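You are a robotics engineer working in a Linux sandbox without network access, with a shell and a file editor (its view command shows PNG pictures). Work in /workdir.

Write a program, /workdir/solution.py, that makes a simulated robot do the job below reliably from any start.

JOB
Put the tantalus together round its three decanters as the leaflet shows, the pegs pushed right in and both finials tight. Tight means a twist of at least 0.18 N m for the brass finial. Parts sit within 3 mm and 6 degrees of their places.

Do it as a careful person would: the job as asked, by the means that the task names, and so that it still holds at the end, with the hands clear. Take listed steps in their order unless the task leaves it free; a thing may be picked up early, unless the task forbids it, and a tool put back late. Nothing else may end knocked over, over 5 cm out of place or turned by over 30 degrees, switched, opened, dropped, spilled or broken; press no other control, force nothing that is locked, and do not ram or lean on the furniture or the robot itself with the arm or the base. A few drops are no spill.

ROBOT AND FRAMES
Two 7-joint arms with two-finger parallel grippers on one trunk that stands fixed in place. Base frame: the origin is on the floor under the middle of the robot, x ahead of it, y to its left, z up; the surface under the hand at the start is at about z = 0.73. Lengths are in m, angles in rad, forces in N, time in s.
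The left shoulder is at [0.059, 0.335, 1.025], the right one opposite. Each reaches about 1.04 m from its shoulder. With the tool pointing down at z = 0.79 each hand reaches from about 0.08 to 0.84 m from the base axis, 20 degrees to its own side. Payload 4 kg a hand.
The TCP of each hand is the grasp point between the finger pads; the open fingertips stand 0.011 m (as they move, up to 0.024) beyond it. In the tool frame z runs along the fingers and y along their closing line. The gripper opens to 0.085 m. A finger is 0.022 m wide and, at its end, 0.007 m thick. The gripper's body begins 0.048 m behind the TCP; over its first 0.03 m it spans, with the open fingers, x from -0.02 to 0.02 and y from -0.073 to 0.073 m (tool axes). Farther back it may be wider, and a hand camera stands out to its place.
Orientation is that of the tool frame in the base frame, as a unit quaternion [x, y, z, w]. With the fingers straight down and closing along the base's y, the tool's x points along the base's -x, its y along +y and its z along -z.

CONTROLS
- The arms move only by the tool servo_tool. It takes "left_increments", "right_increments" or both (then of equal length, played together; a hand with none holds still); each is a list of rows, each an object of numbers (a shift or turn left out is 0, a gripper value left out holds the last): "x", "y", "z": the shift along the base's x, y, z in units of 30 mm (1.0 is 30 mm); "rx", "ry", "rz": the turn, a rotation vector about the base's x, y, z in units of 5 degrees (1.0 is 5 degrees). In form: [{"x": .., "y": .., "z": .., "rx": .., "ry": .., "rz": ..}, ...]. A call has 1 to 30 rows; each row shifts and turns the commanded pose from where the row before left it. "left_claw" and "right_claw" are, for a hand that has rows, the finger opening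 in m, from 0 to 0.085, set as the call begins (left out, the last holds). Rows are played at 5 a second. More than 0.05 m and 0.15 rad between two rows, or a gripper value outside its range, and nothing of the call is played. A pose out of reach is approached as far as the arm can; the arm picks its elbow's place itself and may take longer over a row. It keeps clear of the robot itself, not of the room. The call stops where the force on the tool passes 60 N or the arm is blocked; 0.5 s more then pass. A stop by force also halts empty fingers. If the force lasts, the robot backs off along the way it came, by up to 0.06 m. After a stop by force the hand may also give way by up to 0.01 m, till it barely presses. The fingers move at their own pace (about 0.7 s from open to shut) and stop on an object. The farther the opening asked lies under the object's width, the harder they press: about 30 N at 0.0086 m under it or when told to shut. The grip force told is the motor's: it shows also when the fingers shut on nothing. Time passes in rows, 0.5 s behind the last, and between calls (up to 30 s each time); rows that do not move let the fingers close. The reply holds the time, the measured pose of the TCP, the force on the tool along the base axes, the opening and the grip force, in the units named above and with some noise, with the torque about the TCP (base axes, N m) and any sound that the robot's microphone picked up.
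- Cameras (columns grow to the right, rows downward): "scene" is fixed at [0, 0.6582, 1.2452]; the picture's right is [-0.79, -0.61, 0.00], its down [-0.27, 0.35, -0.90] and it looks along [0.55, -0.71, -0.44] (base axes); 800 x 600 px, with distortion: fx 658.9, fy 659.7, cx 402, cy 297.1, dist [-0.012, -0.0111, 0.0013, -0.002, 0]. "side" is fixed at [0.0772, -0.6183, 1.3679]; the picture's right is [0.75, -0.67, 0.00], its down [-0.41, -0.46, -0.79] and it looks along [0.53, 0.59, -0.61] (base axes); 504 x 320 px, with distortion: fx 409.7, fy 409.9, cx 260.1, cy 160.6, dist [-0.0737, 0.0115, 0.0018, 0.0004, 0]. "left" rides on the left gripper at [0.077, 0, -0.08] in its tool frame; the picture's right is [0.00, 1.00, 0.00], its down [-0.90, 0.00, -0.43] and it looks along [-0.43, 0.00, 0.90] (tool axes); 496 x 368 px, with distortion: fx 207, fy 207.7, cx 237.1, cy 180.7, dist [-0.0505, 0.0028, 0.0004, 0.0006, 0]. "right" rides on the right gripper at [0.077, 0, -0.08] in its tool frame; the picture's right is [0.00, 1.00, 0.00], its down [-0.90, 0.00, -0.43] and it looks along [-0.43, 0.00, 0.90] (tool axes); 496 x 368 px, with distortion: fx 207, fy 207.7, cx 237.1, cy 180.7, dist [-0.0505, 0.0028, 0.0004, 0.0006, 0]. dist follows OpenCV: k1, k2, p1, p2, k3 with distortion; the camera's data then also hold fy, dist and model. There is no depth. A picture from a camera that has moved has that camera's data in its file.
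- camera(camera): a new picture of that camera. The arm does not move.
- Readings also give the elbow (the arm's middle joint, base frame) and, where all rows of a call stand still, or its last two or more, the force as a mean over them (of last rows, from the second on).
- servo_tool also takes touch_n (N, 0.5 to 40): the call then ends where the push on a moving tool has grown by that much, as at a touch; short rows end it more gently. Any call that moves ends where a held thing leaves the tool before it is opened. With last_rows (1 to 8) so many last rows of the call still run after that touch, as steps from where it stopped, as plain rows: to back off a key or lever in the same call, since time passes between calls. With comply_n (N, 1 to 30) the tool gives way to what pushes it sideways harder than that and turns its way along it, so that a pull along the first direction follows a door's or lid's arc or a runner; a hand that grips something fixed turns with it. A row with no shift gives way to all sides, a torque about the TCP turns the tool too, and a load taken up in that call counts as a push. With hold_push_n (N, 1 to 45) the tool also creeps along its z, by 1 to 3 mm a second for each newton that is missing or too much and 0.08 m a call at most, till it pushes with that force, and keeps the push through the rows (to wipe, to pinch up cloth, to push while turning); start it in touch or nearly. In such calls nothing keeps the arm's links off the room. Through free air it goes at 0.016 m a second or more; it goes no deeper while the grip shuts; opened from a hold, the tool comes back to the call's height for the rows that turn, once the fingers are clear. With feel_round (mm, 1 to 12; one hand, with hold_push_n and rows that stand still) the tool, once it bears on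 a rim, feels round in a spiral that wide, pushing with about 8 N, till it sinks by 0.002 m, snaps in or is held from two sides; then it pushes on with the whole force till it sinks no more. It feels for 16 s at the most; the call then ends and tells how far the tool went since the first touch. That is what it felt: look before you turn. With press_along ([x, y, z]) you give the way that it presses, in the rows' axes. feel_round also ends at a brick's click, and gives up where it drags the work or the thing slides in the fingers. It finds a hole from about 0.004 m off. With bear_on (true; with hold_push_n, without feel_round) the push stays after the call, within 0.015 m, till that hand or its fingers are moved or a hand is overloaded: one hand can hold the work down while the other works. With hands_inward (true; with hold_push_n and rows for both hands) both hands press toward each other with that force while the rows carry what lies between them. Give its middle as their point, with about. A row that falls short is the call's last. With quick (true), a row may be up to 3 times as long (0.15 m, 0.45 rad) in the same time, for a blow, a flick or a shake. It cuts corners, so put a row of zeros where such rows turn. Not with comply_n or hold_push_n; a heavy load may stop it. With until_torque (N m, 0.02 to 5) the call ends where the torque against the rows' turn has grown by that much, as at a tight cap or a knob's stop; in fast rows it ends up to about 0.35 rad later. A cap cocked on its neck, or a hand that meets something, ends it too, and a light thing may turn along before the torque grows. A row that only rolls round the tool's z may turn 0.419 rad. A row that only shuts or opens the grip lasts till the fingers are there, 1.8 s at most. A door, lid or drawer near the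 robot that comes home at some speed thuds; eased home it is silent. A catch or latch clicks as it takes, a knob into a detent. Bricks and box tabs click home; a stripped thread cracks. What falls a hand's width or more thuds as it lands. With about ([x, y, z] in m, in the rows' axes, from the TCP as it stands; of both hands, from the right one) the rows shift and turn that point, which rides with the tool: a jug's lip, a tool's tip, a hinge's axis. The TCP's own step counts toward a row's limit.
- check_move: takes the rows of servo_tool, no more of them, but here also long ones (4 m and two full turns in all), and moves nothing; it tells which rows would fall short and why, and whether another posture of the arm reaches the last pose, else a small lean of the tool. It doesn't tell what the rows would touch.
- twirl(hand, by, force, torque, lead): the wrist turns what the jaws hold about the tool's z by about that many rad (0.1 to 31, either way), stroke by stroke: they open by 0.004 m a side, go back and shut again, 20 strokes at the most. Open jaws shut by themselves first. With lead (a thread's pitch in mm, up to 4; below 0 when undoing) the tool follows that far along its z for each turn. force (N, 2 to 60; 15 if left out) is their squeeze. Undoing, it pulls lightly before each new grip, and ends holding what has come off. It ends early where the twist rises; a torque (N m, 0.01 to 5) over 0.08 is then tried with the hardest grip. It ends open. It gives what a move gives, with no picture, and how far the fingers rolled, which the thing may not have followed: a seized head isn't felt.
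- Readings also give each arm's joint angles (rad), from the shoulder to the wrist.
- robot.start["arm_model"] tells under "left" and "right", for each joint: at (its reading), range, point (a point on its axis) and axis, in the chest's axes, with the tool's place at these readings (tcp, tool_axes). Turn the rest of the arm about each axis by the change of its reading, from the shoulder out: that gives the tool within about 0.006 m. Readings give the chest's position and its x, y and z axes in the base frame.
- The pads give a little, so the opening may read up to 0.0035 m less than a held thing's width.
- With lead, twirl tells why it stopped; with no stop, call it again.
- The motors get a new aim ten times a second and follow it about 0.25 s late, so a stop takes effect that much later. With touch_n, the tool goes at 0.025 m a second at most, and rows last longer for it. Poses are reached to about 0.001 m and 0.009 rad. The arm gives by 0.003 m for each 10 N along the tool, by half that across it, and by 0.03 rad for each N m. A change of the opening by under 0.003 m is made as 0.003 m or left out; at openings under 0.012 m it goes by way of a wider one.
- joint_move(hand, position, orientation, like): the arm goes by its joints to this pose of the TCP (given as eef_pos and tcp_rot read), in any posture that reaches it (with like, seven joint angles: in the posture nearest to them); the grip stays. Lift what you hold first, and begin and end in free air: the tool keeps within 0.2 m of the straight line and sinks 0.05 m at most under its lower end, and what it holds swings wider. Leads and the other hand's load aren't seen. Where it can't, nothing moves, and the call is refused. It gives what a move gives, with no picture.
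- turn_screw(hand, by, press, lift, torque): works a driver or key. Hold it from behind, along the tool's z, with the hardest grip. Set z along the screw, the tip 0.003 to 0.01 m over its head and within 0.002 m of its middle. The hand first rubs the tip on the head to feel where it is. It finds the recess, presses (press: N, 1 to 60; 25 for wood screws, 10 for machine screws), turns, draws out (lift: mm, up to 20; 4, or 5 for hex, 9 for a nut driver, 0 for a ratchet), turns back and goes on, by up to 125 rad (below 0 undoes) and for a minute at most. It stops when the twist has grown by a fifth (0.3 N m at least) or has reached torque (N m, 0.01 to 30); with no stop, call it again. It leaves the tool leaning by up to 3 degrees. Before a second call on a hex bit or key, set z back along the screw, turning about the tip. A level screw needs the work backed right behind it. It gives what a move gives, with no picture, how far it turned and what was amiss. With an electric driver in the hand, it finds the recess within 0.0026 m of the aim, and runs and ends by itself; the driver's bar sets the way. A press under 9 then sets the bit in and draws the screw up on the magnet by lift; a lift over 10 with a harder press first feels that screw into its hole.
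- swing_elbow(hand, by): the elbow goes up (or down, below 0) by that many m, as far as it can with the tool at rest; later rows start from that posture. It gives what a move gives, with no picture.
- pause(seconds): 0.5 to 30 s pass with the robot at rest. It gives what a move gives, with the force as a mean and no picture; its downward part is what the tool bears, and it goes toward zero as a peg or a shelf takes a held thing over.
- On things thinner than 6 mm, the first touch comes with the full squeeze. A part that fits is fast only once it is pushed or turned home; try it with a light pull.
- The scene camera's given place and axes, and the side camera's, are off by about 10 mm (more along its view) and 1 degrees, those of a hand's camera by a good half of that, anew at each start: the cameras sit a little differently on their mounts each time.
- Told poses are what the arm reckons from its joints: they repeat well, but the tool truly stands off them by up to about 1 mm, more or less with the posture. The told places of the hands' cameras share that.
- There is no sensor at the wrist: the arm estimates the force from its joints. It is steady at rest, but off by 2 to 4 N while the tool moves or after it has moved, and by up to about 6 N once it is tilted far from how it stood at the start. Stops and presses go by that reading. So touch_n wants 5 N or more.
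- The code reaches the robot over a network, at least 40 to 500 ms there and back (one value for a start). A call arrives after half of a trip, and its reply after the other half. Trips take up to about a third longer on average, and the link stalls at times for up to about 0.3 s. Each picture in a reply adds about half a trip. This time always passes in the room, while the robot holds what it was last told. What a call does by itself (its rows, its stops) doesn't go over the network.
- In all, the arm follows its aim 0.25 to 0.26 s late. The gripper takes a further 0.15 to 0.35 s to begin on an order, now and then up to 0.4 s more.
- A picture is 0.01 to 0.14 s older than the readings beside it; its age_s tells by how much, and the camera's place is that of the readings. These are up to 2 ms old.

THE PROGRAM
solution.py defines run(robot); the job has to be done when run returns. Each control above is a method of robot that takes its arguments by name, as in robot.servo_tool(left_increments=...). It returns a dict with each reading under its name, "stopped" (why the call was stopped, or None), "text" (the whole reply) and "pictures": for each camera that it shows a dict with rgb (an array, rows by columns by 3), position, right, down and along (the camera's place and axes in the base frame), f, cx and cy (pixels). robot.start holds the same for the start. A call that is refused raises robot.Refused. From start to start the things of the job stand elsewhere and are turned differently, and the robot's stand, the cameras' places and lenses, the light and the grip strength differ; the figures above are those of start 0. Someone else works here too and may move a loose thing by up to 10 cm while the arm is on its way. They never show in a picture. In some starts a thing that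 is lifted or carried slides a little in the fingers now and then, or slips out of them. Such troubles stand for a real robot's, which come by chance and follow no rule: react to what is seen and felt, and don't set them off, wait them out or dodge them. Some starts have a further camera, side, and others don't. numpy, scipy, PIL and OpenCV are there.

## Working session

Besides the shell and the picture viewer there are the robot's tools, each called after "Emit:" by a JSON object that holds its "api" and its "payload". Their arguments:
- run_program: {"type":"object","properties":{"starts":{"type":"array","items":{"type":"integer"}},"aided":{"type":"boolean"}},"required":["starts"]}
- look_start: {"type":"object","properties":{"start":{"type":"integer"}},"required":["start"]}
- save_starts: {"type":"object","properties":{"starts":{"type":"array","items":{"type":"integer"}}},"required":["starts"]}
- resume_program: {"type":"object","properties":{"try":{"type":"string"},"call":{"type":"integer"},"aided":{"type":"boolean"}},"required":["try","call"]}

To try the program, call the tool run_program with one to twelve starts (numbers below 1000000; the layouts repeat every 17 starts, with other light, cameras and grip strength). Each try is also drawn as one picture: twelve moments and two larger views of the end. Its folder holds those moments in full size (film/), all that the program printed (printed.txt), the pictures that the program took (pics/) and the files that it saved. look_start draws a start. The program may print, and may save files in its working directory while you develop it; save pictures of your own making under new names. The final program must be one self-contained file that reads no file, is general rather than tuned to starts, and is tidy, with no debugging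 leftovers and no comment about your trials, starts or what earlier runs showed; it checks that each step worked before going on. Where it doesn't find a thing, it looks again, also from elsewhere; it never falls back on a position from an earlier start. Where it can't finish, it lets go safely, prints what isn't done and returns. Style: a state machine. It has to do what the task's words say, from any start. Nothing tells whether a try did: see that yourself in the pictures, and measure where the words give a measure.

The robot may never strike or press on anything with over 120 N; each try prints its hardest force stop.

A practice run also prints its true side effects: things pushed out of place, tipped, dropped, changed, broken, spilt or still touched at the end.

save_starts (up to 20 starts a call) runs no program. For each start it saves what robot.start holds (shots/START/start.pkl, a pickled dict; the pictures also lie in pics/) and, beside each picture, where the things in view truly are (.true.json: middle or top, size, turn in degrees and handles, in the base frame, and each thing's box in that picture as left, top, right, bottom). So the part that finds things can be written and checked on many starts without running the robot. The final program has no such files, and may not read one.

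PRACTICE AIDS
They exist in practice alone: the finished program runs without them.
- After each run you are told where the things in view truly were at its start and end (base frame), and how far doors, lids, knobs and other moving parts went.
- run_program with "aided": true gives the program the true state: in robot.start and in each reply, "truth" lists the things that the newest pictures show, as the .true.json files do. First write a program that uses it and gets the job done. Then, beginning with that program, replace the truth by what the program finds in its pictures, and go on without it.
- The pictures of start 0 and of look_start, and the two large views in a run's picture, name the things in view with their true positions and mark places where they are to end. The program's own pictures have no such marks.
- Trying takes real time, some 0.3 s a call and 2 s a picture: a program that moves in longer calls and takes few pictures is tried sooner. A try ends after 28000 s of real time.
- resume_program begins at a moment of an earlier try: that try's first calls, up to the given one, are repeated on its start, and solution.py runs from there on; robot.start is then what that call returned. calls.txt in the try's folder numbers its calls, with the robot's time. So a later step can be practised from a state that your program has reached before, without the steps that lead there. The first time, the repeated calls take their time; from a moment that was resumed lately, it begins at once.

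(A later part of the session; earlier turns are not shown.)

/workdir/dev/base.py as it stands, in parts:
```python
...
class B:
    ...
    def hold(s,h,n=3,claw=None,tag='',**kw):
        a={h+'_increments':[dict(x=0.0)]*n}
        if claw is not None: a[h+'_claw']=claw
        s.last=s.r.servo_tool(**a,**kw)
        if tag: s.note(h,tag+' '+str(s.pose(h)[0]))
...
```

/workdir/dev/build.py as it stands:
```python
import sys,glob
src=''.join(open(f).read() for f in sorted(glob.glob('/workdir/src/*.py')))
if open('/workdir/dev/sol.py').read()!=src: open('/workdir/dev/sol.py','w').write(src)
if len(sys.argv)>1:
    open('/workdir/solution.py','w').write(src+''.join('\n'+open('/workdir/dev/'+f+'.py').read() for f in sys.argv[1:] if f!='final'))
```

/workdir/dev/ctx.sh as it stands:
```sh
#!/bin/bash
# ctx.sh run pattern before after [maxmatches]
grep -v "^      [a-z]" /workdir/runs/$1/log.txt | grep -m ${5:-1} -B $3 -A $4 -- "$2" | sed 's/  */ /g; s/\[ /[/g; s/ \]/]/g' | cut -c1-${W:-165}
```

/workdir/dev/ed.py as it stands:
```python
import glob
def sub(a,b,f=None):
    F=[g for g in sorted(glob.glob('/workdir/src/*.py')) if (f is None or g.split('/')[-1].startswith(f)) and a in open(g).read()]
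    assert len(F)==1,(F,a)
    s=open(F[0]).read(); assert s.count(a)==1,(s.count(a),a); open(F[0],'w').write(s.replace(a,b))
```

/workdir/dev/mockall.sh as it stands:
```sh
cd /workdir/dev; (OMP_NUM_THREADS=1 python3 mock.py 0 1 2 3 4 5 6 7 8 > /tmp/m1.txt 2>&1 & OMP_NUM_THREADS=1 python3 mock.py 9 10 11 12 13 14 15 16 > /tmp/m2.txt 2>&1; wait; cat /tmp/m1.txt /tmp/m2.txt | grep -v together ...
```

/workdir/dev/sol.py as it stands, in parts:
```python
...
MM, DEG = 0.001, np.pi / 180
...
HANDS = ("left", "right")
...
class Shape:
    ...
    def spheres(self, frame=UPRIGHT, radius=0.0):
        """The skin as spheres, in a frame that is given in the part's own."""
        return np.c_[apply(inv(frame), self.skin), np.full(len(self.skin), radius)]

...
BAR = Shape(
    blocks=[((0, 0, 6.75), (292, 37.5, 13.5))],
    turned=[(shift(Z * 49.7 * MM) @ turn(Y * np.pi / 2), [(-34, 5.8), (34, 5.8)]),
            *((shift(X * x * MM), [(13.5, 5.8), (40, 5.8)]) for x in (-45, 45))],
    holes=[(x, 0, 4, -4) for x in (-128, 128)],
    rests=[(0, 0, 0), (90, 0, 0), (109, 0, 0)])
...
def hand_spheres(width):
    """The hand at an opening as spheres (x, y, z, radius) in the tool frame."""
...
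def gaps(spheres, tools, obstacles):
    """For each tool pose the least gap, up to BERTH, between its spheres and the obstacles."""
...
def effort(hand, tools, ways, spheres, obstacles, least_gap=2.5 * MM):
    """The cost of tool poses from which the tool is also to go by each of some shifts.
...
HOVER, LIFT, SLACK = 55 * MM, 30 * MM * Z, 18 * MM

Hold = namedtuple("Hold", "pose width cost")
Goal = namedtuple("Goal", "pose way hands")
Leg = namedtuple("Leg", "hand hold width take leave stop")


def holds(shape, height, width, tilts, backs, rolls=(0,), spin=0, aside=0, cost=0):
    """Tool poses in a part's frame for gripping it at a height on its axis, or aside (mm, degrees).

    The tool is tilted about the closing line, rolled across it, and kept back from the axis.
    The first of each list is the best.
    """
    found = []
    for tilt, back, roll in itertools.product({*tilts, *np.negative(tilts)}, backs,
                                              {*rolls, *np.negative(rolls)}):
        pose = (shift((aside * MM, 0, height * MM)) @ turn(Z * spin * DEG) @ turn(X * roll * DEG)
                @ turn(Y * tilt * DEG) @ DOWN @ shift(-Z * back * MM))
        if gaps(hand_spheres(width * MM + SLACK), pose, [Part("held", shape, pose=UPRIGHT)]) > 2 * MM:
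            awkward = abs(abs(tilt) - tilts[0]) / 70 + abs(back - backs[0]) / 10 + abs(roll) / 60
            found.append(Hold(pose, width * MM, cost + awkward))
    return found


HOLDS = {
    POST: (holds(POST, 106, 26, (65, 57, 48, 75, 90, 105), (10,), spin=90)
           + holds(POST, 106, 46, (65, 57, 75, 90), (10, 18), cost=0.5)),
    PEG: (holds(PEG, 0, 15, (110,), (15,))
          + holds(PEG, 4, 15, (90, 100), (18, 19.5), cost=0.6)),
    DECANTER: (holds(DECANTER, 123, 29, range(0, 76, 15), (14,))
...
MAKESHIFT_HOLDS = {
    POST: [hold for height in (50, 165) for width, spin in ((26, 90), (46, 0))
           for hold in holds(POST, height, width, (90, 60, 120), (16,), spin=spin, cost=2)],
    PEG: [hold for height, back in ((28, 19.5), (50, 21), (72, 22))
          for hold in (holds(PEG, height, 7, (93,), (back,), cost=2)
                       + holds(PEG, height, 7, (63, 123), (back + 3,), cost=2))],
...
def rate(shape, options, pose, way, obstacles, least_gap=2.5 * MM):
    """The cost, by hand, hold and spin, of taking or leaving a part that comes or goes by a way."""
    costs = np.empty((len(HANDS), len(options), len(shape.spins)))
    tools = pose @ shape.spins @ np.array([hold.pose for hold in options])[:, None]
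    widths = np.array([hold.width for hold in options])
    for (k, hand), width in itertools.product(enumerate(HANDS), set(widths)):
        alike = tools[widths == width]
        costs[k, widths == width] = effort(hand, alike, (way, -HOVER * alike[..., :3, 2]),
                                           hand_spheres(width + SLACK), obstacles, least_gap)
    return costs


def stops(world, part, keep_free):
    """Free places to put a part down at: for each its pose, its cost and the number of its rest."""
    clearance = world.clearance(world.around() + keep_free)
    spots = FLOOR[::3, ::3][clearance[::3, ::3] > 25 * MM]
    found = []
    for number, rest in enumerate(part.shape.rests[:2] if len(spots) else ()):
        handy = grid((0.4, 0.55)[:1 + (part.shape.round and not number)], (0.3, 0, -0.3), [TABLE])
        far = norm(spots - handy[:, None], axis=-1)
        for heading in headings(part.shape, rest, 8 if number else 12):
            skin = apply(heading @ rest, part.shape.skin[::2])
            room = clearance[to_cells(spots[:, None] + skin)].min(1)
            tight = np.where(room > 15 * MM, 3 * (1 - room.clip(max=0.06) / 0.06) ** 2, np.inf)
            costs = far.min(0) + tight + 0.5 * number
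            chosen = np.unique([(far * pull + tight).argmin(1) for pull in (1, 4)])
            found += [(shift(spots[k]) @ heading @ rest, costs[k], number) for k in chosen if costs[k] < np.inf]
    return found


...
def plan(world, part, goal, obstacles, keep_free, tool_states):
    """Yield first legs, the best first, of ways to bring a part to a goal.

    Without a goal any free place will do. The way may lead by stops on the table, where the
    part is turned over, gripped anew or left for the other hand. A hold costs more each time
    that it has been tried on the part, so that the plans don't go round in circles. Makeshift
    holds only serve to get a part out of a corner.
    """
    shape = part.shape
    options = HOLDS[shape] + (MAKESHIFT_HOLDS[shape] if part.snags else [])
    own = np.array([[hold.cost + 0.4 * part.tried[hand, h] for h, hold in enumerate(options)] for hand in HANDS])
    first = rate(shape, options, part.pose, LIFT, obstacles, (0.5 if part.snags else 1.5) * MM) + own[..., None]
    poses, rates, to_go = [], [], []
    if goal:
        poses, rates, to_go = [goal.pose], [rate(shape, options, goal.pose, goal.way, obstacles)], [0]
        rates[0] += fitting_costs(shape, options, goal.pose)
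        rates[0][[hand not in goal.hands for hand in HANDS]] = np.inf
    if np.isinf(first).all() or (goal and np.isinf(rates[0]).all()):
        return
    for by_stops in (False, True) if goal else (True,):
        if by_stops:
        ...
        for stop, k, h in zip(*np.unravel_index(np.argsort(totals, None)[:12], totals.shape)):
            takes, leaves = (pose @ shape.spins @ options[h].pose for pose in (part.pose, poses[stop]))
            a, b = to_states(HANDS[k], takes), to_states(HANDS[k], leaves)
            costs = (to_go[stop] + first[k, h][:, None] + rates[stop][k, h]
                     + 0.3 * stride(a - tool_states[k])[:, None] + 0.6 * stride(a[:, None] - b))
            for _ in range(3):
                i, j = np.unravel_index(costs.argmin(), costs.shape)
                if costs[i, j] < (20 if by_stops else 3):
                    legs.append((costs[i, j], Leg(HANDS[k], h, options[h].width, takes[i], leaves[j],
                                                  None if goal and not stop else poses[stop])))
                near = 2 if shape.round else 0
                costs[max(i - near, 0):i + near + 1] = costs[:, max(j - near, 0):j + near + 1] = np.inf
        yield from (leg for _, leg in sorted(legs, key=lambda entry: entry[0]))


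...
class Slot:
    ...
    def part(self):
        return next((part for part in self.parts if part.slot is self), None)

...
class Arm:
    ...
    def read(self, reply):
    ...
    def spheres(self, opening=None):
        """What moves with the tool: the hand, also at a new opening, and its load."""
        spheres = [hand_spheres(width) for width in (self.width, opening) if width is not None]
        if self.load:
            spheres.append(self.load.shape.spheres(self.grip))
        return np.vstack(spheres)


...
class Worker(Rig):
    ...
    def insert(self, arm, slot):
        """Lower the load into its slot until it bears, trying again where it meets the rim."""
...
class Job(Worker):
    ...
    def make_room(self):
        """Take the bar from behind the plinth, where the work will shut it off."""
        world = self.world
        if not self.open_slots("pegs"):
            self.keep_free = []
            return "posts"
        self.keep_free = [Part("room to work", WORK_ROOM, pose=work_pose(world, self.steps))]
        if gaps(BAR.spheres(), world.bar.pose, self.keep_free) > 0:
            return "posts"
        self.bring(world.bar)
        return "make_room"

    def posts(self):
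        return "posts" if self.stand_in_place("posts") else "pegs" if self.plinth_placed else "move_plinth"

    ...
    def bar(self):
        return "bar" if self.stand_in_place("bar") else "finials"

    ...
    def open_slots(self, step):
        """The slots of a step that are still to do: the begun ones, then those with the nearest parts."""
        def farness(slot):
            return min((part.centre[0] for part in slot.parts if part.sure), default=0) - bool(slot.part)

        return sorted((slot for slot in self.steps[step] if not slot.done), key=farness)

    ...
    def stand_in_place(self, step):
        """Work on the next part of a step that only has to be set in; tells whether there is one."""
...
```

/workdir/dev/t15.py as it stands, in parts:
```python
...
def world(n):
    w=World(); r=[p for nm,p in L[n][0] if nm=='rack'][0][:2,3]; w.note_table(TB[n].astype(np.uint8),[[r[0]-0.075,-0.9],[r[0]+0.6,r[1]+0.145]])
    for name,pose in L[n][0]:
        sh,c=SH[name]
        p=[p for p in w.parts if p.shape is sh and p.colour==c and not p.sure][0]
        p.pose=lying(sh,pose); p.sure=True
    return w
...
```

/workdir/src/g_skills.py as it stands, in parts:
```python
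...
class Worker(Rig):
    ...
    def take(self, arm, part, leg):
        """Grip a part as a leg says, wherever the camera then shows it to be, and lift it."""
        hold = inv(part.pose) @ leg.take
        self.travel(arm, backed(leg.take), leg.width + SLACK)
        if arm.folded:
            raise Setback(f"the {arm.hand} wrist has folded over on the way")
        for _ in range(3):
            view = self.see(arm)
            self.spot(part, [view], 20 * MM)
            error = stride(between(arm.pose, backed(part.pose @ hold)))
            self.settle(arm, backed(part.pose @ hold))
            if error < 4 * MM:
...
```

```bash
cd /workdir/dev; cat > e1.py <<'EOF'
from ed import sub
sub('8 if number else 12)','8 if number and part.shape is not BAR else 12)')
sub('''        if gaps(BAR.spheres(), world.bar.pose, self.keep_free) > 0:
            return "posts"
''','''        if gaps(BAR.spheres(), world.bar.pose, self.keep_free) > 0:
            return "posts"
        if world.bar.snags > 1 and self.open_slots("posts"):
            return "posts"
''')
sub('''        """Take the bar from behind the plinth, where the work will shut it off."""''',
'''        """Take the bar from behind the plinth, where the work will shut it off.

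        If there is no room for it, that waits until the posts have left the table.
        """''')
sub('''        return "posts" if self.stand_in_place("posts") else "pegs" if self.plinth_placed else "move_plinth"''',
'''        if self.stand_in_place("posts"):
            return "make_room"
        return "pegs" if self.plinth_placed else "move_plinth"''')
sub('"pose width cost"','"pose width opening cost"')
sub('"hand hold width take leave stop"','"hand hold width opening take leave stop"')
sub('aside=0, cost=0):','aside=0, cost=0, slack=SLACK):')
sub('''    The first of each list is the best.
''','''    The first of each list is the best. The fingers open wider than the part by slack.
''')
sub('hand_spheres(width * MM + SLACK), pose,','hand_spheres(width * MM + slack), pose,')
sub('Hold(pose, width * MM, cost + awkward)','Hold(pose, width * MM, width * MM + slack, cost + awkward)')
sub('''    widths = np.array([hold.width for hold in options])
    for (k, hand), width in itertools.product(enumerate(HANDS), set(widths)):
        alike = tools[widths == width]
        costs[k, widths == width] = effort(hand, alike, (way, -HOVER * alike[..., :3, 2]),
                                           hand_spheres(width + SLACK), obstacles, least_gap)
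''','''    openings = np.array([hold.opening for hold in options])
    for (k, hand), opening in itertools.product(enumerate(HANDS), set(openings)):
        alike = tools[openings == opening]
        costs[k, openings == opening] = effort(hand, alike, (way, -HOVER * alike[..., :3, 2]),
                                               hand_spheres(opening), obstacles, least_gap)
''')
sub('''Leg(HANDS[k], h, options[h].width, takes[i], leaves[j],
                                                  None if goal and not stop else poses[stop])))''',
'''Leg(HANDS[k], h, options[h].width, options[h].opening, takes[i],
                                                  leaves[j], None if goal and not stop else poses[stop])))''')
s=open('/workdir/src/g_skills.py').read().replace('leg.width + SLACK','leg.opening'); open('/workdir/src/g_skills.py','w').write(s)
sub('''    options = HOLDS[shape] + (MAKESHIFT_HOLDS[shape] if part.snags else [])
''','''    options = HOLDS[shape] + (MAKESHIFT_HOLDS[shape] if part.snags else [])
    if part.snags > 1:
        options += [hold._replace(opening=hold.width + 6 * MM, cost=hold.cost + 2) for hold in options]
''')
sub(', cost=0, slack=SLACK):',', cost=0):')
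sub(' The fingers open wider than the part by slack.','')
sub('hand_spheres(width * MM + slack), pose,','hand_spheres(width * MM + SLACK), pose,')
sub('width * MM + slack, cost','width * MM + SLACK, cost')
sub('''    holds only serve to get a part out of a corner.''','''    holds, at last with the fingers hardly open, only serve to get a part out of a corner.''')
EOF
python3 e1.py; python3 build.py; OMP_NUM_THREADS=1 python3 drop.py '[1030,1063,1008]'
```

```text
ok   1030 2 bar rest 2 at [693. -98.] cpu 31 posR decL* posR* posL barR* decL* pegL stoR* 2 
ok   1063 12 peg rest 0 at [358. 109.] cpu 15 pegL finR* pegR* pegL 2 
FAIL 1008 1 post rest 0 at [807.  44.] cpu 120 posR 14 posts: the hands don't get at the post
```

```bash
cd /workdir; bash dev/mockall.sh | grep -vc "{}$"; python3 dev/build.py hook; mkdir -p backup/src_028; cp src/*.py backup/src_028/
```

```text
0
```

Emit:
{"api": "run_program", "payload": {"starts": [54,55,56,57,58,59,60,61,62], "aided": true}}

```text
start 54: the program ran to its end; ended at 2154 s after 997 calls; force stops 0; side effects: none; picture: runs/028_start54/film.png
truly, at the start (base frame, m): tantalus plinth middle [0.525, -0.08, 0.747], turned -92.0 degrees; green decanter middle [0.731, 0.13, 0.797], turned 108.0 degrees; green stopper middle [0.308, 0.171, 0.756], turned -114.0 degrees; red decanter middle [0.459, 0.15, 0.797], turned 112.0 degrees; red stopper middle [0.573, 0.235, 0.756], turned 173.0 degrees; blue decanter middle [0.63, 0.147, 0.797], turned 25.0 degrees; blue stopper middle [0.51, 0.266, 0.756], turned -32.0 degrees; locking bar middle [0.677, -0.08, 0.759], turned -83.0 degrees; end post middle [0.576, -0.278, 0.753], turned 95.0 degrees; brass peg middle [0.385, -0.032, 0.746], turned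 90.0 degrees; end post middle [0.499, -0.38, 0.753], turned 94.0 degrees; brass peg middle [0.385, -0.088, 0.746], turned 90.0 degrees; brass finial middle [0.356, -0.249, 0.743], turned 165.0 degrees; brass finial middle [0.426, -0.285, 0.743], turned 67.0 degrees; tantalus leaflet middle [0.844, -0.175, 0.863], turned -92.0 degrees
truly, at the end (base frame, m): tantalus plinth middle [0.542, -0.086, 0.747], turned -100.0 degrees; green decanter middle [0.556, -0.014, 0.817], turned -156.0 degrees; green stopper middle [0.556, -0.014, 0.893], turned -71.0 degrees; red decanter middle [0.543, -0.086, 0.817], turned 123.0 degrees; red stopper middle [0.543, -0.086, 0.893], turned 179.0 degrees; blue decanter middle [0.53, -0.157, 0.817], turned 30.0 degrees; blue stopper middle [0.53, -0.157, 0.893], turned -30.0 degrees; locking bar middle [0.542, -0.085, 0.952], turned -100.0 degrees; end post middle [0.565, 0.04, 0.842], turned 78.0 degrees; brass peg middle [0.545, 0.044, 0.749], turned 79.0 degrees; end post middle [0.519, -0.211, 0.842], turned 78.0 degrees; brass peg middle [0.499, -0.207, 0.749], turned 79.0 degrees; brass finial middle [0.519, -0.211, 0.95], turned 137.0 degrees; brass finial middle [0.565, 0.04, 0.95], turned 37.0 degrees; top end middle [0.503, 0.715, 0.752], turned -90.0 degrees
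The tantalus is together.
time 2154 calls 997 cpu 84 mem 215

start 55: the program ran to its end; ended at 1918 s after 1011 calls; force stops 0; side effects: none; picture: runs/028_start55/film.png
truly, at the start (base frame, m): tantalus plinth middle [0.695, -0.033, 0.747], turned -92.0 degrees; green decanter middle [0.839, 0.194, 0.797], turned -107.0 degrees; green stopper middle [0.611, 0.195, 0.756], turned 36.0 degrees; red decanter middle [0.693, 0.196, 0.797], turned -116.0 degrees; red stopper middle [0.555, -0.102, 0.756], turned -47.0 degrees; blue decanter middle [0.715, 0.291, 0.797], turned 98.0 degrees; blue stopper middle [0.473, 0.292, 0.756], turned -85.0 degrees; locking bar middle [0.8, -0.03, 0.759], turned -91.0 degrees; end post middle [0.624, -0.241, 0.753], turned 93.0 degrees; brass peg middle [0.535, 0.018, 0.746], turned 90.0 degrees; end post middle [0.699, -0.337, 0.753], turned 77.0 degrees; brass peg middle [0.535, -0.038, 0.746], turned 90.0 degrees; brass finial middle [0.477, -0.174, 0.743], turned 116.0 degrees; brass finial middle [0.536, -0.34, 0.743], turned -31.0 degrees
truly, at the end (base frame, m): tantalus plinth middle [0.65, -0.048, 0.747], turned -92.0 degrees; green decanter middle [0.651, 0.024, 0.817], turned -108.0 degrees; green stopper middle [0.651, 0.024, 0.893], turned 35.0 degrees; red decanter middle [0.648, -0.049, 0.817], turned -118.0 degrees; red stopper middle [0.648, -0.049, 0.893], turned -40.0 degrees; blue decanter middle [0.647, -0.121, 0.817], turned 97.0 degrees; blue stopper middle [0.647, -0.122, 0.893], turned 35.0 degrees; locking bar middle [0.65, -0.048, 0.952], turned 88.0 degrees; end post middle [0.654, 0.079, 0.843], turned 87.0 degrees; brass peg middle [0.634, 0.08, 0.749],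 turned 87.0 degrees; end post middle [0.645, -0.176, 0.843], turned 88.0 degrees; brass peg middle [0.625, -0.175, 0.749], turned 88.0 degrees; brass finial middle [0.654, 0.079, 0.95], turned 93.0 degrees
stoppers: the hands don't get at the green stopper
bar: the bar is not where it was
The tantalus is together.
time 1918 calls 1011 cpu 93 mem 236

start 56: the program ran to its end; ended at 2065 s after 1141 calls; force stops 0; side effects: none; picture: runs/028_start56/film.png
truly, at the start (base frame, m): tantalus plinth middle [0.664, -0.071, 0.747], turned -90.0 degrees; green decanter middle [0.715, 0.146, 0.797], turned 8.0 degrees; green stopper middle [0.542, 0.039, 0.756], turned -131.0 degrees; red decanter middle [0.599, 0.237, 0.797], turned 122.0 degrees; red stopper middle [0.589, 0.137, 0.756], turned 46.0 degrees; blue decanter middle [0.775, 0.23, 0.797], turned 95.0 degrees; blue stopper middle [0.476, 0.032, 0.756], turned 112.0 degrees; locking bar middle [0.78, -0.089, 0.759], turned -87.0 degrees; end post middle [0.715, -0.282, 0.753], turned 96.0 degrees; brass peg middle [0.535, -0.032, 0.746], turned 90.0 degrees; end post middle [0.675, -0.376, 0.753], turned 95.0 degrees; brass peg middle [0.535, -0.088, 0.746], turned 90.0 degrees; brass finial middle [0.481, -0.182, 0.743], turned 59.0 degrees; brass finial middle [0.533, -0.351, 0.743], turned -12.0 degrees
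truly, at the end (base frame, m): tantalus plinth middle [0.634, -0.089, 0.747], turned -90.0 degrees; green decanter middle [0.634, -0.016, 0.817], turned 9.0 degrees; green stopper middle [0.634, -0.016, 0.893], turned -128.0 degrees; red decanter middle [0.633, -0.089, 0.817], turned 93.0 degrees; red stopper middle [0.633, -0.089, 0.893], turned 52.0 degrees; blue decanter middle [0.634, -0.16, 0.817], turned 96.0 degrees; blue stopper middle [0.634, -0.159, 0.893], turned 113.0 degrees; locking bar middle [0.635, -0.089, 0.952], turned -90.0 degrees; end post middle [0.635, -0.217, 0.842], turned 89.0 degrees; brass peg middle [0.614, 0.039, 0.749], turned 90.0 degrees; end post middle [0.633, 0.039, 0.842], turned 90.0 degrees; brass peg middle [0.615, -0.217, 0.749], turned 89.0 degrees; brass finial middle [0.633, 0.039, 0.95], turned 41.0 degrees; brass finial middle [0.635, -0.217, 0.95], turned -28.0 degrees
posts: the post slipped out of the fingers
posts: the post is not where it was
posts: the post slipped out of the fingers
The tantalus is together.
time 2065 calls 1141 cpu 100 mem 219

start 57: the program ran to its end; ended at 2136 s after 984 calls; force stops 0; side effects: none; picture: runs/028_start57/film.png
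truly, at the start (base frame, m): tantalus plinth middle [0.694, -0.074, 0.747], turned -95.0 degrees; green decanter middle [0.838, 0.151, 0.797], turned 3.0 degrees; green stopper middle [0.567, 0.028, 0.756], turned 137.0 degrees; red decanter middle [0.596, 0.211, 0.797], turned 145.0 degrees; red stopper middle [0.459, 0.238, 0.756], turned 116.0 degrees; blue decanter middle [0.723, 0.169, 0.797], turned 95.0 degrees; blue stopper middle [0.593, 0.134, 0.756], turned -86.0 degrees; locking bar middle [0.825, -0.053, 0.759], turned -103.0 degrees; end post middle [0.732, -0.276, 0.753], turned 90.0 degrees; brass peg middle [0.535, -0.032, 0.746], turned 90.0 degrees; end post middle [0.714, -0.368, 0.753], turned 96.0 degrees; brass peg middle [0.535, -0.088, 0.746], turned 90.0 degrees; brass finial middle [0.538, -0.291, 0.743], turned -63.0 degrees; brass finial middle [0.519, -0.386, 0.743], turned 177.0 degrees
truly, at the end (base frame, m): tantalus plinth middle [0.637, -0.084, 0.747], turned -87.0 degrees; green decanter middle [0.634, -0.012, 0.817], turned 21.0 degrees; green stopper middle [0.634, -0.012, 0.893], turned 140.0 degrees; red decanter middle [0.637, -0.084, 0.817], turned 133.0 degrees; red stopper middle [0.637, -0.084, 0.893], turned 117.0 degrees; blue decanter middle [0.642, -0.156, 0.817], turned 98.0 degrees; blue stopper middle [0.642, -0.156, 0.893], turned -111.0 degrees; locking bar middle [0.638, -0.085, 0.952], turned -87.0 degrees; end post middle [0.631, 0.044, 0.842], turned 91.0 degrees; brass peg middle [0.611, 0.043, 0.749], turned 92.0 degrees; end post middle [0.644, -0.211, 0.842], turned 92.0 degrees; brass peg middle [0.624, -0.212, 0.749], turned 92.0 degrees; brass finial middle [0.631, 0.044, 0.95], turned -77.0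 degrees; brass finial middle [0.644, -0.211, 0.95], turned 168.0 degrees
decanters: there is no clear path for the left hand
The tantalus is together.
time 2136 calls 984 cpu 82 mem 216

start 58: the program ran to its end; ended at 2003 s after 989 calls; force stops 0; side effects: none; picture: runs/028_start58/film.png
truly, at the start (base frame, m): tantalus plinth middle [0.555, -0.056, 0.747], turned -94.0 degrees; green decanter middle [0.751, 0.206, 0.797], turned 124.0 degrees; green stopper middle [0.368, 0.274, 0.756], turned 73.0 degrees; red decanter middle [0.505, 0.199, 0.797], turned 118.0 degrees; red stopper middle [0.363, 0.183, 0.756], turned 148.0 degrees; blue decanter middle [0.625, 0.183, 0.797], turned 88.0 degrees; blue stopper middle [0.439, 0.28, 0.756], turned -56.0 degrees; locking bar middle [0.701, -0.029, 0.759], turned -101.0 degrees; end post middle [0.592, -0.262, 0.753], turned 88.0 degrees; brass peg middle [0.435, -0.032, 0.746], turned 90.0 degrees; end post middle [0.566, -0.371, 0.753], turned 65.0 degrees; brass peg middle [0.435, -0.088, 0.746], turned 90.0 degrees; brass finial middle [0.418, -0.154, 0.743], turned 12.0 degrees; brass finial middle [0.431, -0.325, 0.743], turned 161.0 degrees
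truly, at the end (base frame, m): tantalus plinth middle [0.589, -0.055, 0.747], turned -102.0 degrees; green decanter middle [0.605, 0.017, 0.817], turned -145.0 degrees; green stopper middle [0.605, 0.017, 0.893], turned 72.0 degrees; red decanter middle [0.59, -0.054, 0.817], turned 122.0 degrees; red stopper middle [0.59, -0.054, 0.893], turned 137.0 degrees; blue decanter middle [0.574, -0.126, 0.817], turned 91.0 degrees; blue stopper middle [0.574, -0.126, 0.893], turned -21.0 degrees; locking bar middle [0.59, -0.055, 0.952], turned 78.0 degrees; end post middle [0.616, 0.07, 0.842], turned 77.0 degrees; brass peg middle [0.597, 0.075, 0.749], turned 77.0 degrees; end post middle [0.562, -0.18, 0.842], turned 77.0 degrees; brass peg middle [0.543, -0.175, 0.749], turned 77.0 degrees; brass finial middle [0.616, 0.07, 0.95], turned 14.0 degrees; brass finial middle [0.562, -0.18, 0.95], turned 147.0 degrees; top end middle [0.553, 0.715, 0.752], turned -90.0 degrees
The tantalus is together.
time 2003 calls 989 cpu 86 mem 228

start 59: the program ran to its end; ended at 1981 s after 990 calls; force stops 0; side effects: none; picture: runs/028_start59/film.png
truly, at the start (base frame, m): tantalus plinth middle [0.633, -0.053, 0.747], turned -98.0 degrees; green decanter middle [0.848, 0.17, 0.797], turned 15.0 degrees; green stopper middle [0.426, -0.015, 0.751], turned -157.0 degrees; red decanter middle [0.548, 0.199, 0.797], turned 9.0 degrees; red stopper middle [0.527, 0.075, 0.756], turned -139.0 degrees; blue decanter middle [0.661, 0.205, 0.797], turned -168.0 degrees; blue stopper middle [0.402, 0.128, 0.756], turned -55.0 degrees; locking bar middle [0.745, -0.07, 0.759], turned -87.0 degrees; end post middle [0.665, -0.261, 0.753], turned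 85.0 degrees; brass peg middle [0.485, -0.032, 0.746], turned 91.0 degrees; end post middle [0.599, -0.389, 0.753], turned 99.0 degrees; brass peg middle [0.485, -0.088, 0.746], turned 90.0 degrees; brass finial middle [0.466, -0.177, 0.743], turned 79.0 degrees; brass finial middle [0.49, -0.319, 0.743], turned -171.0 degrees
truly, at the end (base frame, m): tantalus plinth middle [0.587, -0.095, 0.747], turned -91.0 degrees; green decanter middle [0.588, -0.023, 0.817], turned 15.0 degrees; green stopper middle [0.588, -0.023, 0.893], turned 127.0 degrees; red decanter middle [0.586, -0.095, 0.817], turned -5.0 degrees; red stopper middle [0.586, -0.095, 0.893], turned -139.0 degrees; blue decanter middle [0.587, -0.166, 0.817], turned -168.0 degrees; blue stopper middle [0.587, -0.166, 0.893], turned -100.0 degrees; locking bar middle [0.586, -0.096, 0.952], turned -90.0 degrees; end post middle [0.588, 0.033, 0.842], turned 89.0 degrees; brass peg middle [0.568, 0.033, 0.749], turned 89.0 degrees; end post middle [0.585, -0.223, 0.842], turned 88.0 degrees; brass peg middle [0.565, -0.222, 0.749], turned 89.0 degrees; brass finial middle [0.588, 0.033, 0.95], turned 66.0 degrees; brass finial middle [0.585, -0.223, 0.95], turned 171.0 degrees; top end middle [0.603, 0.715, 0.752], turned -90.0 degrees
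The tantalus is together.
time 1981 calls 990 cpu 85 mem 231

start 60: the program ran to its end; ended at 3358 s after 2182 calls; force stops 1, the hardest at 60 N; side effects: none; picture: runs/028_start60/film.png
truly, at the start (base frame, m): tantalus plinth middle [0.538, -0.01, 0.747], turned -90.0 degrees; green decanter middle [0.714, 0.243, 0.797], turned -171.0 degrees; green stopper middle [0.416, 0.09, 0.756], turned 40.0 degrees; red decanter middle [0.59, 0.303, 0.797], turned -100.0 degrees; red stopper middle [0.443, 0.173, 0.756], turned -148.0 degrees; blue decanter middle [0.561, 0.212, 0.797], turned 22.0 degrees; blue stopper middle [0.441, 0.263, 0.756], turned -29.0 degrees; locking bar middle [0.65, -0.002, 0.759], turned -89.0 degrees; end post middle [0.532, -0.21, 0.753], turned 90.0 degrees; brass peg middle [0.385, 0.018, 0.746], turned 90.0 degrees; end post middle [0.551, -0.306, 0.753], turned 76.0 degrees; brass peg middle [0.385, -0.038, 0.746], turned 90.0 degrees; brass finial middle [0.355, -0.118, 0.743], turned 67.0 degrees; brass finial middle [0.412, -0.327, 0.743], turned 119.0 degrees; tantalus leaflet middle [0.836, -0.049, 0.863], turned -81.0 degrees
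truly, at the end (base frame, m): tantalus plinth middle [0.558, 0.008, 0.747], turned -88.0 degrees; green decanter middle [0.554, 0.08, 0.817], turned -177.0 degrees; green stopper middle [0.554, 0.079, 0.893], turned 41.0 degrees; red decanter middle [0.557, 0.008, 0.817], turned -100.0 degrees; red stopper middle [0.557, 0.008, 0.893], turned -148.0 degrees; blue decanter middle [0.446, -0.068, 0.759], turned 180.0 degrees; blue stopper middle [0.551, -0.301, 0.756], turned -16.0 degrees; locking bar middle [0.491, -0.526, 0.759], turned -90.0 degrees; end post middle [0.553, 0.136, 0.842], turned 92.0 degrees; brass peg middle [0.533, 0.135, 0.749], turned 93.0 degrees; end post middle [0.563, -0.12, 0.842], turned 93.0 degrees; brass peg middle [0.542, -0.121, 0.749], turned 92.0 degrees; brass finial middle [0.355, -0.118, 0.743], turned 67.0 degrees; brass finial middle [0.412, -0.327, 0.743], turned 119.0 degrees; top end middle [0.503, 0.765, 0.752], turned -90.0 degrees
move_plinth: the blue decanter slipped out of the fingers
decanters: the green decanter slipped out of the fingers
stoppers: the blue stopper does not go in
stoppers: the blue stopper does not go in
stoppers: the blue stopper does not go in
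stoppers: the blue stopper does not go in
stoppers: the blue stopper does not go in
stoppers: the blue stopper does not go in
stoppers: the blue stopper does not go in
stoppers: the blue stopper does not go in
stoppers: the blue stopper does not go in
stoppers: the blue stopper does not go in
stoppers: the blue stopper does not go in
stoppers: the blue stopper does not go in
stoppers: the blue stopper does not go in
stoppers: the blue stopper does not go in
stoppers: the blue stopper does not go in
Not done: 1 of the stoppers, 1 of the bar, 2 of the finials
time 3358 calls 2182 cpu 143 mem 221

start 61: the program ran to its end; ended at 1889 s after 1029 calls; force stops 0; side effects: none; picture: runs/028_start61/film.png
truly, at the start (base frame, m): tantalus plinth middle [0.62, -0.023, 0.747], turned -100.0 degrees; green decanter middle [0.793, 0.283, 0.797], turned 56.0 degrees; green stopper middle [0.481, -0.133, 0.756], turned -41.0 degrees; red decanter middle [0.562, 0.214, 0.797], turned 9.0 degrees; red stopper middle [0.453, 0.083, 0.756], turned 63.0 degrees; blue decanter middle [0.654, 0.281, 0.797], turned 61.0 degrees; blue stopper middle [0.558, 0.299, 0.756], turned -27.0 degrees; locking bar middle [0.759, 0.06, 0.759], turned -89.0 degrees; end post middle [0.657, -0.233, 0.753], turned 95.0 degrees; brass peg middle [0.485, 0.018, 0.746], turned 90.0 degrees; end post middle [0.713, -0.333, 0.753], turned 70.0 degrees; brass peg middle [0.485, -0.038, 0.746], turned 90.0 degrees; brass finial middle [0.468, -0.249, 0.743], turned 136.0 degrees; brass finial middle [0.479, -0.372, 0.743], turned -41.0 degrees
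truly, at the end (base frame, m): tantalus plinth middle [0.591, -0.049, 0.747], turned -92.0 degrees; green decanter middle [0.594, 0.024, 0.817], turned 57.0 degrees; green stopper middle [0.594, 0.024, 0.893], turned -52.0 degrees; red decanter middle [0.59, -0.049, 0.817], turned 8.0 degrees; red stopper middle [0.59, -0.049, 0.893], turned 64.0 degrees; blue decanter middle [0.589, -0.12, 0.817], turned -150.0 degrees; blue stopper middle [0.589, -0.12, 0.893], turned -10.0 degrees; locking bar middle [0.591, -0.048, 0.952], turned -91.0 degrees; end post middle [0.594, 0.079, 0.842], turned 88.0 degrees; brass peg middle [0.574, 0.08, 0.749], turned 88.0 degrees; end post middle [0.587, -0.176, 0.843], turned 88.0 degrees; brass peg middle [0.567, -0.176, 0.749], turned 88.0 degrees; brass finial middle [0.594, 0.079, 0.95], turned 119.0 degrees; brass finial middle [0.587, -0.176, 0.95], turned -41.0 degrees
The tantalus is together.
time 1888 calls 1029 cpu 85 mem 220

start 62: the program ran to its end; ended at 1924 s after 1005 calls; force stops 0; side effects: none; picture: runs/028_start62/film.png
truly, at the start (base frame, m): tantalus plinth middle [0.636, -0.066, 0.747], turned -95.0 degrees; green decanter middle [0.802, 0.151, 0.797], turned 108.0 degrees; green stopper middle [0.764, 0.253, 0.756], turned 169.0 degrees; red decanter middle [0.587, 0.178, 0.797], turned 83.0 degrees; red stopper middle [0.467, -0.163, 0.756], turned 118.0 degrees; blue decanter middle [0.682, 0.153, 0.797], turned -54.0 degrees; blue stopper middle [0.539, 0.256, 0.756], turned -82.0 degrees; locking bar middle [0.762, -0.063, 0.759], turned -93.0 degrees; end post middle [0.641, -0.279, 0.753], turned 87.0 degrees; brass peg middle [0.485, -0.032, 0.746],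 turned 90.0 degrees; end post middle [0.654, -0.371, 0.753], turned 66.0 degrees; brass peg middle [0.485, -0.088, 0.746], turned 90.0 degrees; brass finial middle [0.465, -0.236, 0.743], turned 37.0 degrees; brass finial middle [0.509, -0.381, 0.743], turned -65.0 degrees
truly, at the end (base frame, m): tantalus plinth middle [0.597, -0.091, 0.747], turned -92.0 degrees; green decanter middle [0.599, -0.02, 0.817], turned 104.0 degrees; green stopper middle [0.599, -0.02, 0.893], turned 165.0 degrees; red decanter middle [0.597, -0.09, 0.817], turned 84.0 degrees; red stopper middle [0.597, -0.09, 0.893], turned 120.0 degrees; blue decanter middle [0.596, -0.163, 0.817], turned -56.0 degrees; blue stopper middle [0.596, -0.163, 0.893], turned -39.0 degrees; locking bar middle [0.597, -0.09, 0.952], turned -91.0 degrees; end post middle [0.601, 0.037, 0.842], turned 87.0 degrees; brass peg middle [0.581, 0.038, 0.749], turned 88.0 degrees; end post middle [0.593, -0.218, 0.842], turned 87.0 degrees; brass peg middle [0.573, -0.218, 0.749], turned 87.0 degrees; brass finial middle [0.593, -0.218, 0.95], turned 16.0 degrees; brass finial middle [0.601, 0.037, 0.95], turned -88.0 degrees; top end middle [0.603, 0.715, 0.752], turned -90.0 degrees
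decanters: the left wrist has folded over on the way
bar: the bar slipped out of the fingers
The tantalus is together.
time 1924 calls 1005 cpu 84 mem 221
```

```bash
cd /workdir/dev; grep -n "STOPPED\|SETBACK\|SOUND" ../runs/028_start60/log.txt | cut -c1-150 | head -8; grep "blue decanter" ../runs/028_start60/log.txt | grep -v "^      " | sed 's/  */ /g' | cut -c1-130 | sed -n 8,40p; grep "finial" ../runs/028_start55/log.txt | tail -5 | sed 's/  */ /g' | cut -c1-150; grep twirl ../runs/028_start55/log.txt | cut -c1-90
```

```text
137: 225    380   STOPPED stopped in row 6 (left hand): the held thing left the tool; the commanded pose is now the measured one
138: 225    380   SETBACK the blue decanter slipped out of the fingers
380: 624   1030    STOPPED stopped in row 5 (right hand): the held thing left the tool; the commanded pose is now the measured one
381: 624   1030   SETBACK the green decanter slipped out of the fingers
490: 775   1263     STOPPED stopped in row 6 (left hand): the force on the tool passed its limit at 60 N (the readings are from after the stop); the c
515: 809   1313   SETBACK the blue stopper does not go in
589: 896   1439   SETBACK the blue stopper does not go in
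729:1064   1701   SETBACK the blue stopper does not go in
 394 667 fit blue decanter held q 1.00 x1 d [0. 0. 0. 0. 0. 0.] err [-1.7 1.3 1.9] tilt 0/1
 404 682 fit blue decanter q 0.93 x1 d [-0.8 0.3 0. 0. 0. -0. ] err [-2.1 1.2 -0. ] tilt 0/0
 688 1129 take blue decanter left [858. 287. 865. 0. 30. 165.] -> [556. -52. 885. 0. 30. 90.] 
 691 1133 fit blue decanter q 1.36 x1 d [ 0.6 -0.8 0. 0. 0. 0. ] err [-1.5 0.4 -0. ] tilt 0/0
 694 1138 fit blue decanter q 1.25 x2 d [-0.1 0.1 0. 0. 0. 0. ] err [-1.7 0.4 -0. ] tilt 0/0
 700 1150 fit blue decanter held q 1.00 x1 d [0. 0. 0. 0. 0. 0.] err [-0.6 0.7 0.4] tilt 0/0
 705 1156 fit blue decanter held q 1.00 x1 d [0. 0. 0. 0. 0. 0.] err [-0.4 0.6 0.1] tilt 0/1
 709 1160 fit blue decanter held q 1.00 x1 d [0. 0. 0. 0. 0. 0.] err [-0.6 1.2 0. ] tilt 0/0
 715 1168 fit blue decanter held q 1.00 x1 d [0. 0. 0. 0. 0. 0.] err [-0.2 1. -0.2] tilt 0/0
 718 1172 fit blue decanter q 1.07 x1 d [-1. -0.7 -0. -0. 0. -0. ] err [-0. -0.1 -0. ] tilt 0/0
 796 1293 host blue decanter UNSEEN x1 d [ 0.6 -0.1 0. 0. -0. 0. ] err [111. 8.9 58. ] tilt 0/90
 881 1416 host blue decanter UNSEEN x1 d [ 0.6 -0.1 0. 0. -0. 0. ] err [113.7 3.5 58. ] tilt 0/90
1050 1679 host blue decanter UNSEEN x1 d [ 0.6 -0.1 0. 0. -0. 0. ] err [114.2 3.6 58. ] tilt 0/90
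1138 1809 host blue decanter UNSEEN x1 d [ 0.6 -0.1 0. 0. -0. 0. ] err [113.9 4. 58. ] tilt 0/90
1225 1936 host blue decanter UNSEEN x1 d [ 0.6 -0.1 0. 0. -0. 0. ] err [113.6 3.6 58. ] tilt 0/90
1315 2071 host blue decanter UNSEEN x1 d [ 0.6 -0.1 0. 0. -0. 0. ] err [114. 3.7 58. ] tilt 0/90
1320 2076 host blue decanter UNSEEN x2 d [ 0.6 -0.1 0. 0. -0. 0. ] err [114. 3.7 58. ] tilt 0/90
1415 2216 host blue decanter UNSEEN x1 d [ 0.6 -0.1 0. 0. -0. 0. ] err [113.9 3.7 58. ] tilt 0/90
1504 2347 host blue decanter UNSEEN x1 d [ 0.6 -0.1 0. 0. -0. -0. ] err [113.7 3.7 58. ] tilt 0/90
1596 2483 host blue decanter UNSEEN x1 d [ 0.6 -0.1 0. 0. -0. 0. ] err [113.9 4. 58. ] tilt 0/90
1601 2489 host blue decanter UNSEEN x2 d [ 0.6 -0.1 0. 0. -0. 0. ] err [113.9 4. 58. ] tilt 0/90
1694 2630 host blue decanter UNSEEN x1 d [ 0.6 -0.1 0. 0. -0. 0. ] err [114.1 3.7 58. ] tilt 0/90
1780 2753 host blue decanter UNSEEN x1 d [ 0.6 -0.1 0. 0. -0. 0. ] err [113.8 3.6 58. ] tilt 0/90
1864 2879 host blue decanter UNSEEN x1 d [ 0.6 -0.1 0. 0. -0. 0. ] err [114. 3.8 58. ] tilt 0/90
1960 3028 host blue decanter UNSEEN x1 d [ 0.6 -0.1 0. 0. -0. -0. ] err [114. 3.7 58. ] tilt 0/90
1963 3031 host blue decanter UNSEEN x2 d [ 0.6 -0.1 0. 0. -0. -0. ] err [114. 3.7 58. ] tilt 0/90
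2052 3161 host blue decanter UNSEEN x1 d [ 0.6 -0.1 0. 0. -0. 0. ] err [113.9 3.7 58. ] tilt 0/90
2057 3167 host blue decanter UNSEEN x2 d [ 0.6 -0.1 0. 0. -0. 0. ] err [113.9 3.7 58. ] tilt 0/90
2062 3172 host blue decanter UNSEEN x3 d [ 0.6 -0.1 0. 0. -0. 0. ] err [113.9 3.7 58. ] tilt 0/90
2150 3302 host blue decanter UNSEEN x1 d [ 0.6 -0.1 0. 0. -0. 0. ] err [114. 3.9 58. ] tilt 0/90
 946 1630 fit finial q 0.76 x1 d [ 0.1 -0.9 0. 0. 0. -0. ] err [0.5 0.1 0. ] tilt 0/0
 951 1637 fit finial q 0.83 x2 d [-0. -0.2 0. 0. 0. 0. ] err [ 0.5 -0.1 0. ] tilt 0/0
 960 1649 fit finial held q 1.00 x1 d [ 0.3 -0.1 0.2 -0. -0. -0. ] err [ 0.4 -0.2 -0.3] tilt 0/0
 971 1662 fit finial held q 1.00 x1 d [ 0. -0. 0.1 -0. -0. 0. ] err [ 0.8 -0.3 0.3] tilt 0/0
 974 1676 fit finial q 0.74 x1 d [ 0.7 -0.2 0.5 0. -0.1 -0. ] err [-0.2 0.6 1.2] tilt 0/1
 923   1428   twirl 4.0 3.997 3 z [0.6546, 0.0785, 0.9697] M [0.17, -0.17, 0.1] F [-1.3, -
 936   1504    twirl 12.0 12.008 6 z [0.6542, 0.0794, 0.968] M [-0.14, -0.09, 0.14] F [-0.
 937   1563    twirl 12.0 12.008 6 z [0.6545, 0.0782, 0.9659] M [-0.1, -0.11, 0.26] F [-0.
 938   1620    twirl 12.0 10.105 6 z [0.6542, 0.0791, 0.9638] M [-0.08, 0.17, 0.07] F [0.6
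 972   1673   twirl 4.0 3.997 2 z [0.645, -0.175, 0.9696] M [0.15, 0.07, -0.17] F [0.3, -1
 992   1769    twirl 12.0 12.008 5 z [0.6437, -0.1752, 0.9682] M [-0.06, 0.04, -0.08] F [-
 993   1828    twirl 12.0 12.008 5 z [0.6439, -0.1752, 0.9672] M [0.07, -0.18, -0.04] F [-
 994   1882    twirl 12.0 9.425 6 z [0.6435, -0.175, 0.9667] M [0.02, 0.14, -0.02] F [0.3,
```

```bash
cd /workdir/dev; W=210 bash ctx.sh 028_start60 "passed its limit" 14 14; grep -n "^77[0-9] " ../runs/028_start60/calls.txt; ls ../runs/028_start60/pics | grep "^07[6-9]\|^7[6-9]" | head -20
```

```text
 763 1242 fit green stopper held q 1.00 x1 d [0. 0. 0. 0. 0. 0.] err [-0.7 0.8 0.4] tilt 0/0
 766 1246 measure 
 766 1246 host green decanter UNSEEN x1 d [1.2 0.5 0. 0. 0. 0.] err [-0. 0.5 0.] tilt 0/0
 766 1246 fit green stopper q 0.68 x1 d [-0.5 -0.2 -0.3 0. 0. 0.] err [-0.6 0.3 0.1] tilt 0/1
 766 1246 -> out 0.1
 766 1246 STOPPERS cpu 90
 766 1246 press_on_top 
 768 1248 go l [558 86 1004 0 0 90] n2 2s twist 112/117 bend 1.41 q [0.545, 0.623, 0.178, 1.121, -0.105, 1.41, 1.187]
 769 1252 push 12.3 lim 22
 770 1254 l [0. 0. -2.5] F [-0.7 1.7 -2.]
 771 1256 l [-0.2 -0.2 -2.5] F [0.4 -0.1 -1.8]
 772 1257 l [0.7 1. -2.2] F [0.9 0.7 -1.1]
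 773 1259 l [-0.4 -0.5 -0.1] F [-0.2 1.4 3.7]
 774 1261 l [0. -0.5 -0.4] F [0.2 1.8 7.5]
 775 1263 STOPPED stopped in row 6 (left hand): the force on the tool passed its limit at 60 N (the readings are from after the stop); the commanded pose is now the mea
 776 1265 l [0. 1. 2.4] F [1.5 1.8 -0.9]
 776 1265 -> gone 7.8 inf
 777 1267 STOPPERS cpu 90
 778 1267 take blue stopper left [441. 266. 778. -0. 15. 60.] -> [558. -57. 915. 0. 15. 60.] 
 780 1270 go l [448 278 830 0 15 60] n3 4s twist 46/46 bend 0.83 q [-0.052, 0.586, -0.017, 1.881, -0.279, 0.834, 2.342]
 781 1270 fit blue stopper q 0.87 x1 d [0.4 -0.6 0. 0. 0. 0.] err [-0.7 0.5 0.] tilt 0/0
 787 1279 fit blue stopper q 0.80 x2 d [-0. 0. 0. 0. 0. 0.] err [-0.7 0.6 0.] tilt 0/0
 793 1288 -> w 29.6 F [1.2 1.3 -0.4]
 795 1293 go l [559 -56 953 0 15 60] n3 5s twist 88/88 bend 1.42 q [0.52, 0.848, -0.023, 0.888, -0.25, 1.408, 1.604]
 795 1293 insert 
 795 1293 line_up 
 796 1293 fit blue stopper held q 1.00 x1 d [0. 0. 0. 0. 0. 0.] err [-0.1 0.5 -0.9] tilt 0/1
 796 1293 host blue decanter UNSEEN x1 d [0.6 -0.1 0. 0. -0. 0.] err [111. 8.9 58.] tilt 0/90
 799 1298 lower F [1.7 -0.5 1.7]
770:770 1253.6 s servo_tool
771:771 1255.5 s servo_tool
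772:772 1257.3 s servo_tool
773:773 1259.1 s servo_tool
774:774 1261.0 s servo_tool
775:775 1262.8 s servo_tool
776:776 1264.7 s servo_tool
777:777 1266.7 s servo_tool
778:778 1267.0 s check_move
779:779 1267.3 s check_move
078_left.json
078_left.png
763_left.json
763_left.png
769_left.json
769_left.png
772_left.json
772_left.png
776_left.json
776_left.png
780_left.json
780_left.png
790_left.json
790_left.png
792_left.json
792_left.png
```

```bash
cd /workdir/runs/028_start60; ls film; ls pics | grep png | sort -n | awk -F_ '$1>690 && $1<775' | tr '\n' ' '; python3 - <<'EOF'
import pickle,sys
sys.path.insert(0,'/workdir/dev')
EOF
cat /workdir/dev/rv.py | cut -c1-200; grep -c check_move <(head -775 calls.txt)
```

```text
00_0s.png
01_55s.png
02_179s.png
03_282s.png
04_542s.png
05_827s.png
06_1135s.png
07_1399s.png
08_1912s.png
09_2355s.png
10_3047s.png
11_3358s.png
692_right.png 695_right.png 698_right.png 704_right.png 708_right.png 711_right.png 715_right.png 717_right.png 726_right.png 735_right.png 738_right.png 744_left.png 748_left.png 754_left.png 759_left.png 763_left.png 769_left.png 772_left.png from util import *
def records(run):
    d=glob.glob(f'/workdir/runs/{run}')[0]; R=[]
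    with open(d+'/fits.pkl','rb') as f:
        while True:
            try: r=pickle.load(f); r['dir']=d; R.append(r)
            except EOFError: return R
            if len(r['world'])==17: r['world'].insert(4,(None,False)); r['part']+=r['part']>=4
@functools.cache
def picfiles(d):
    calls=[int(l.split()[0]) for l in open(d+'/calls.txt') if l.split()[-1]=='camera']
    F=sorted((f for f in glob.glob(d+'/pics/*.png') if not os.path.basename(f).startswith('000')),key=lambda f:int(os.path.basename(f).split('_')[0]))
    return dict(zip(calls,F))
def view(r,meta):
    n,hand,told,tool,width=meta
    f=picfiles(r['dir'])[n]; p=json.load(open(f[:-4]+'.json')); p['rgb']=cv2.imread(f)[...,::-1]
    v=View(p,r['mounts'][hand],tool,width); v.told=told; v.sort_colours(r['lights'][hand]); v.n=n; return v
def restore(r):
    w=World()
    for p,(pose,sure) in zip(w.parts,r['world']): p.pose,p.sure=pose,sure
    return w,w.parts[r['part']],[view(r,m) for m in r['views']]
def shot(r,sc=3,half=70,names=None,full=False,k=-1,gam=0.6):
    w,p,V=restore(r); p.pose=r['pose']; v=V[k]; im=canvas(v,sc,gam)
    for q in [p]+[q for q in w.around(p) if names and any(n in q.name for n in names)]:
        t=Trace(v,q.shape,q.pose,w.around(q),3)
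        if len(t.local):
            o,wt=t.match(1.0); ok=(wt>0.2)&(abs(o)<0.9); dots(im,t.pixels[ok],sc,(0,255,0)); dots(im,t.pixels[~ok],sc,(255,0,255))
    im=im if full else crop(im,v,p.centre,half,sc).copy()
    cv2.putText(im,f"{r['n']} {p.name} {r['quality'] or 0:.2f}",(4,14),0,0.5,(255,255,255)); return im
def find(R,n,name=''):
    W=World(); return [r for r in R if r['n']==n and name in W.parts[r['part']].name][0]
def tile(ims,cols):
    ims=list(ims); ims+=[0*ims[0]]*(-len(ims)%cols); cv2.imwrite('/workdir/view/a.png',np.vstack([np.hstack(ims[i:i+cols]) for i in range(0,len(ims),cols)]))
def survey_views(R,r,a,b):
    cit={}
    for q in R:
        for (n,hand,told,tool,width) in q['views']: cit[hand]=inv(tool)@told
    V=[]
    for n,f in picfiles(r['dir']).items():
        if a<=n<=b:
            hand='left' if 'left' in f else 'right'; told=camera_pose(json.load(open(f[:-4]+'.json')))
            V.append(view(r,(n,hand,told,told@inv(cit.get(hand,list(cit.values())[0])),0.085)))
    return V
if __name__=='__main__':
    R=records(sys.argv[1]); half=int(sys.argv[2]); ims=[]
    for a in sys.argv[3:]:
        n,name,*more=a.split(':'); ims.append(shot(find(R,int(n),name),sc=2 if half==0 else max(1,round(200/half)),half=half,names=more,full=half==0))
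    tile(ims,min(len(ims),2 if half==0 else 4))
103
```

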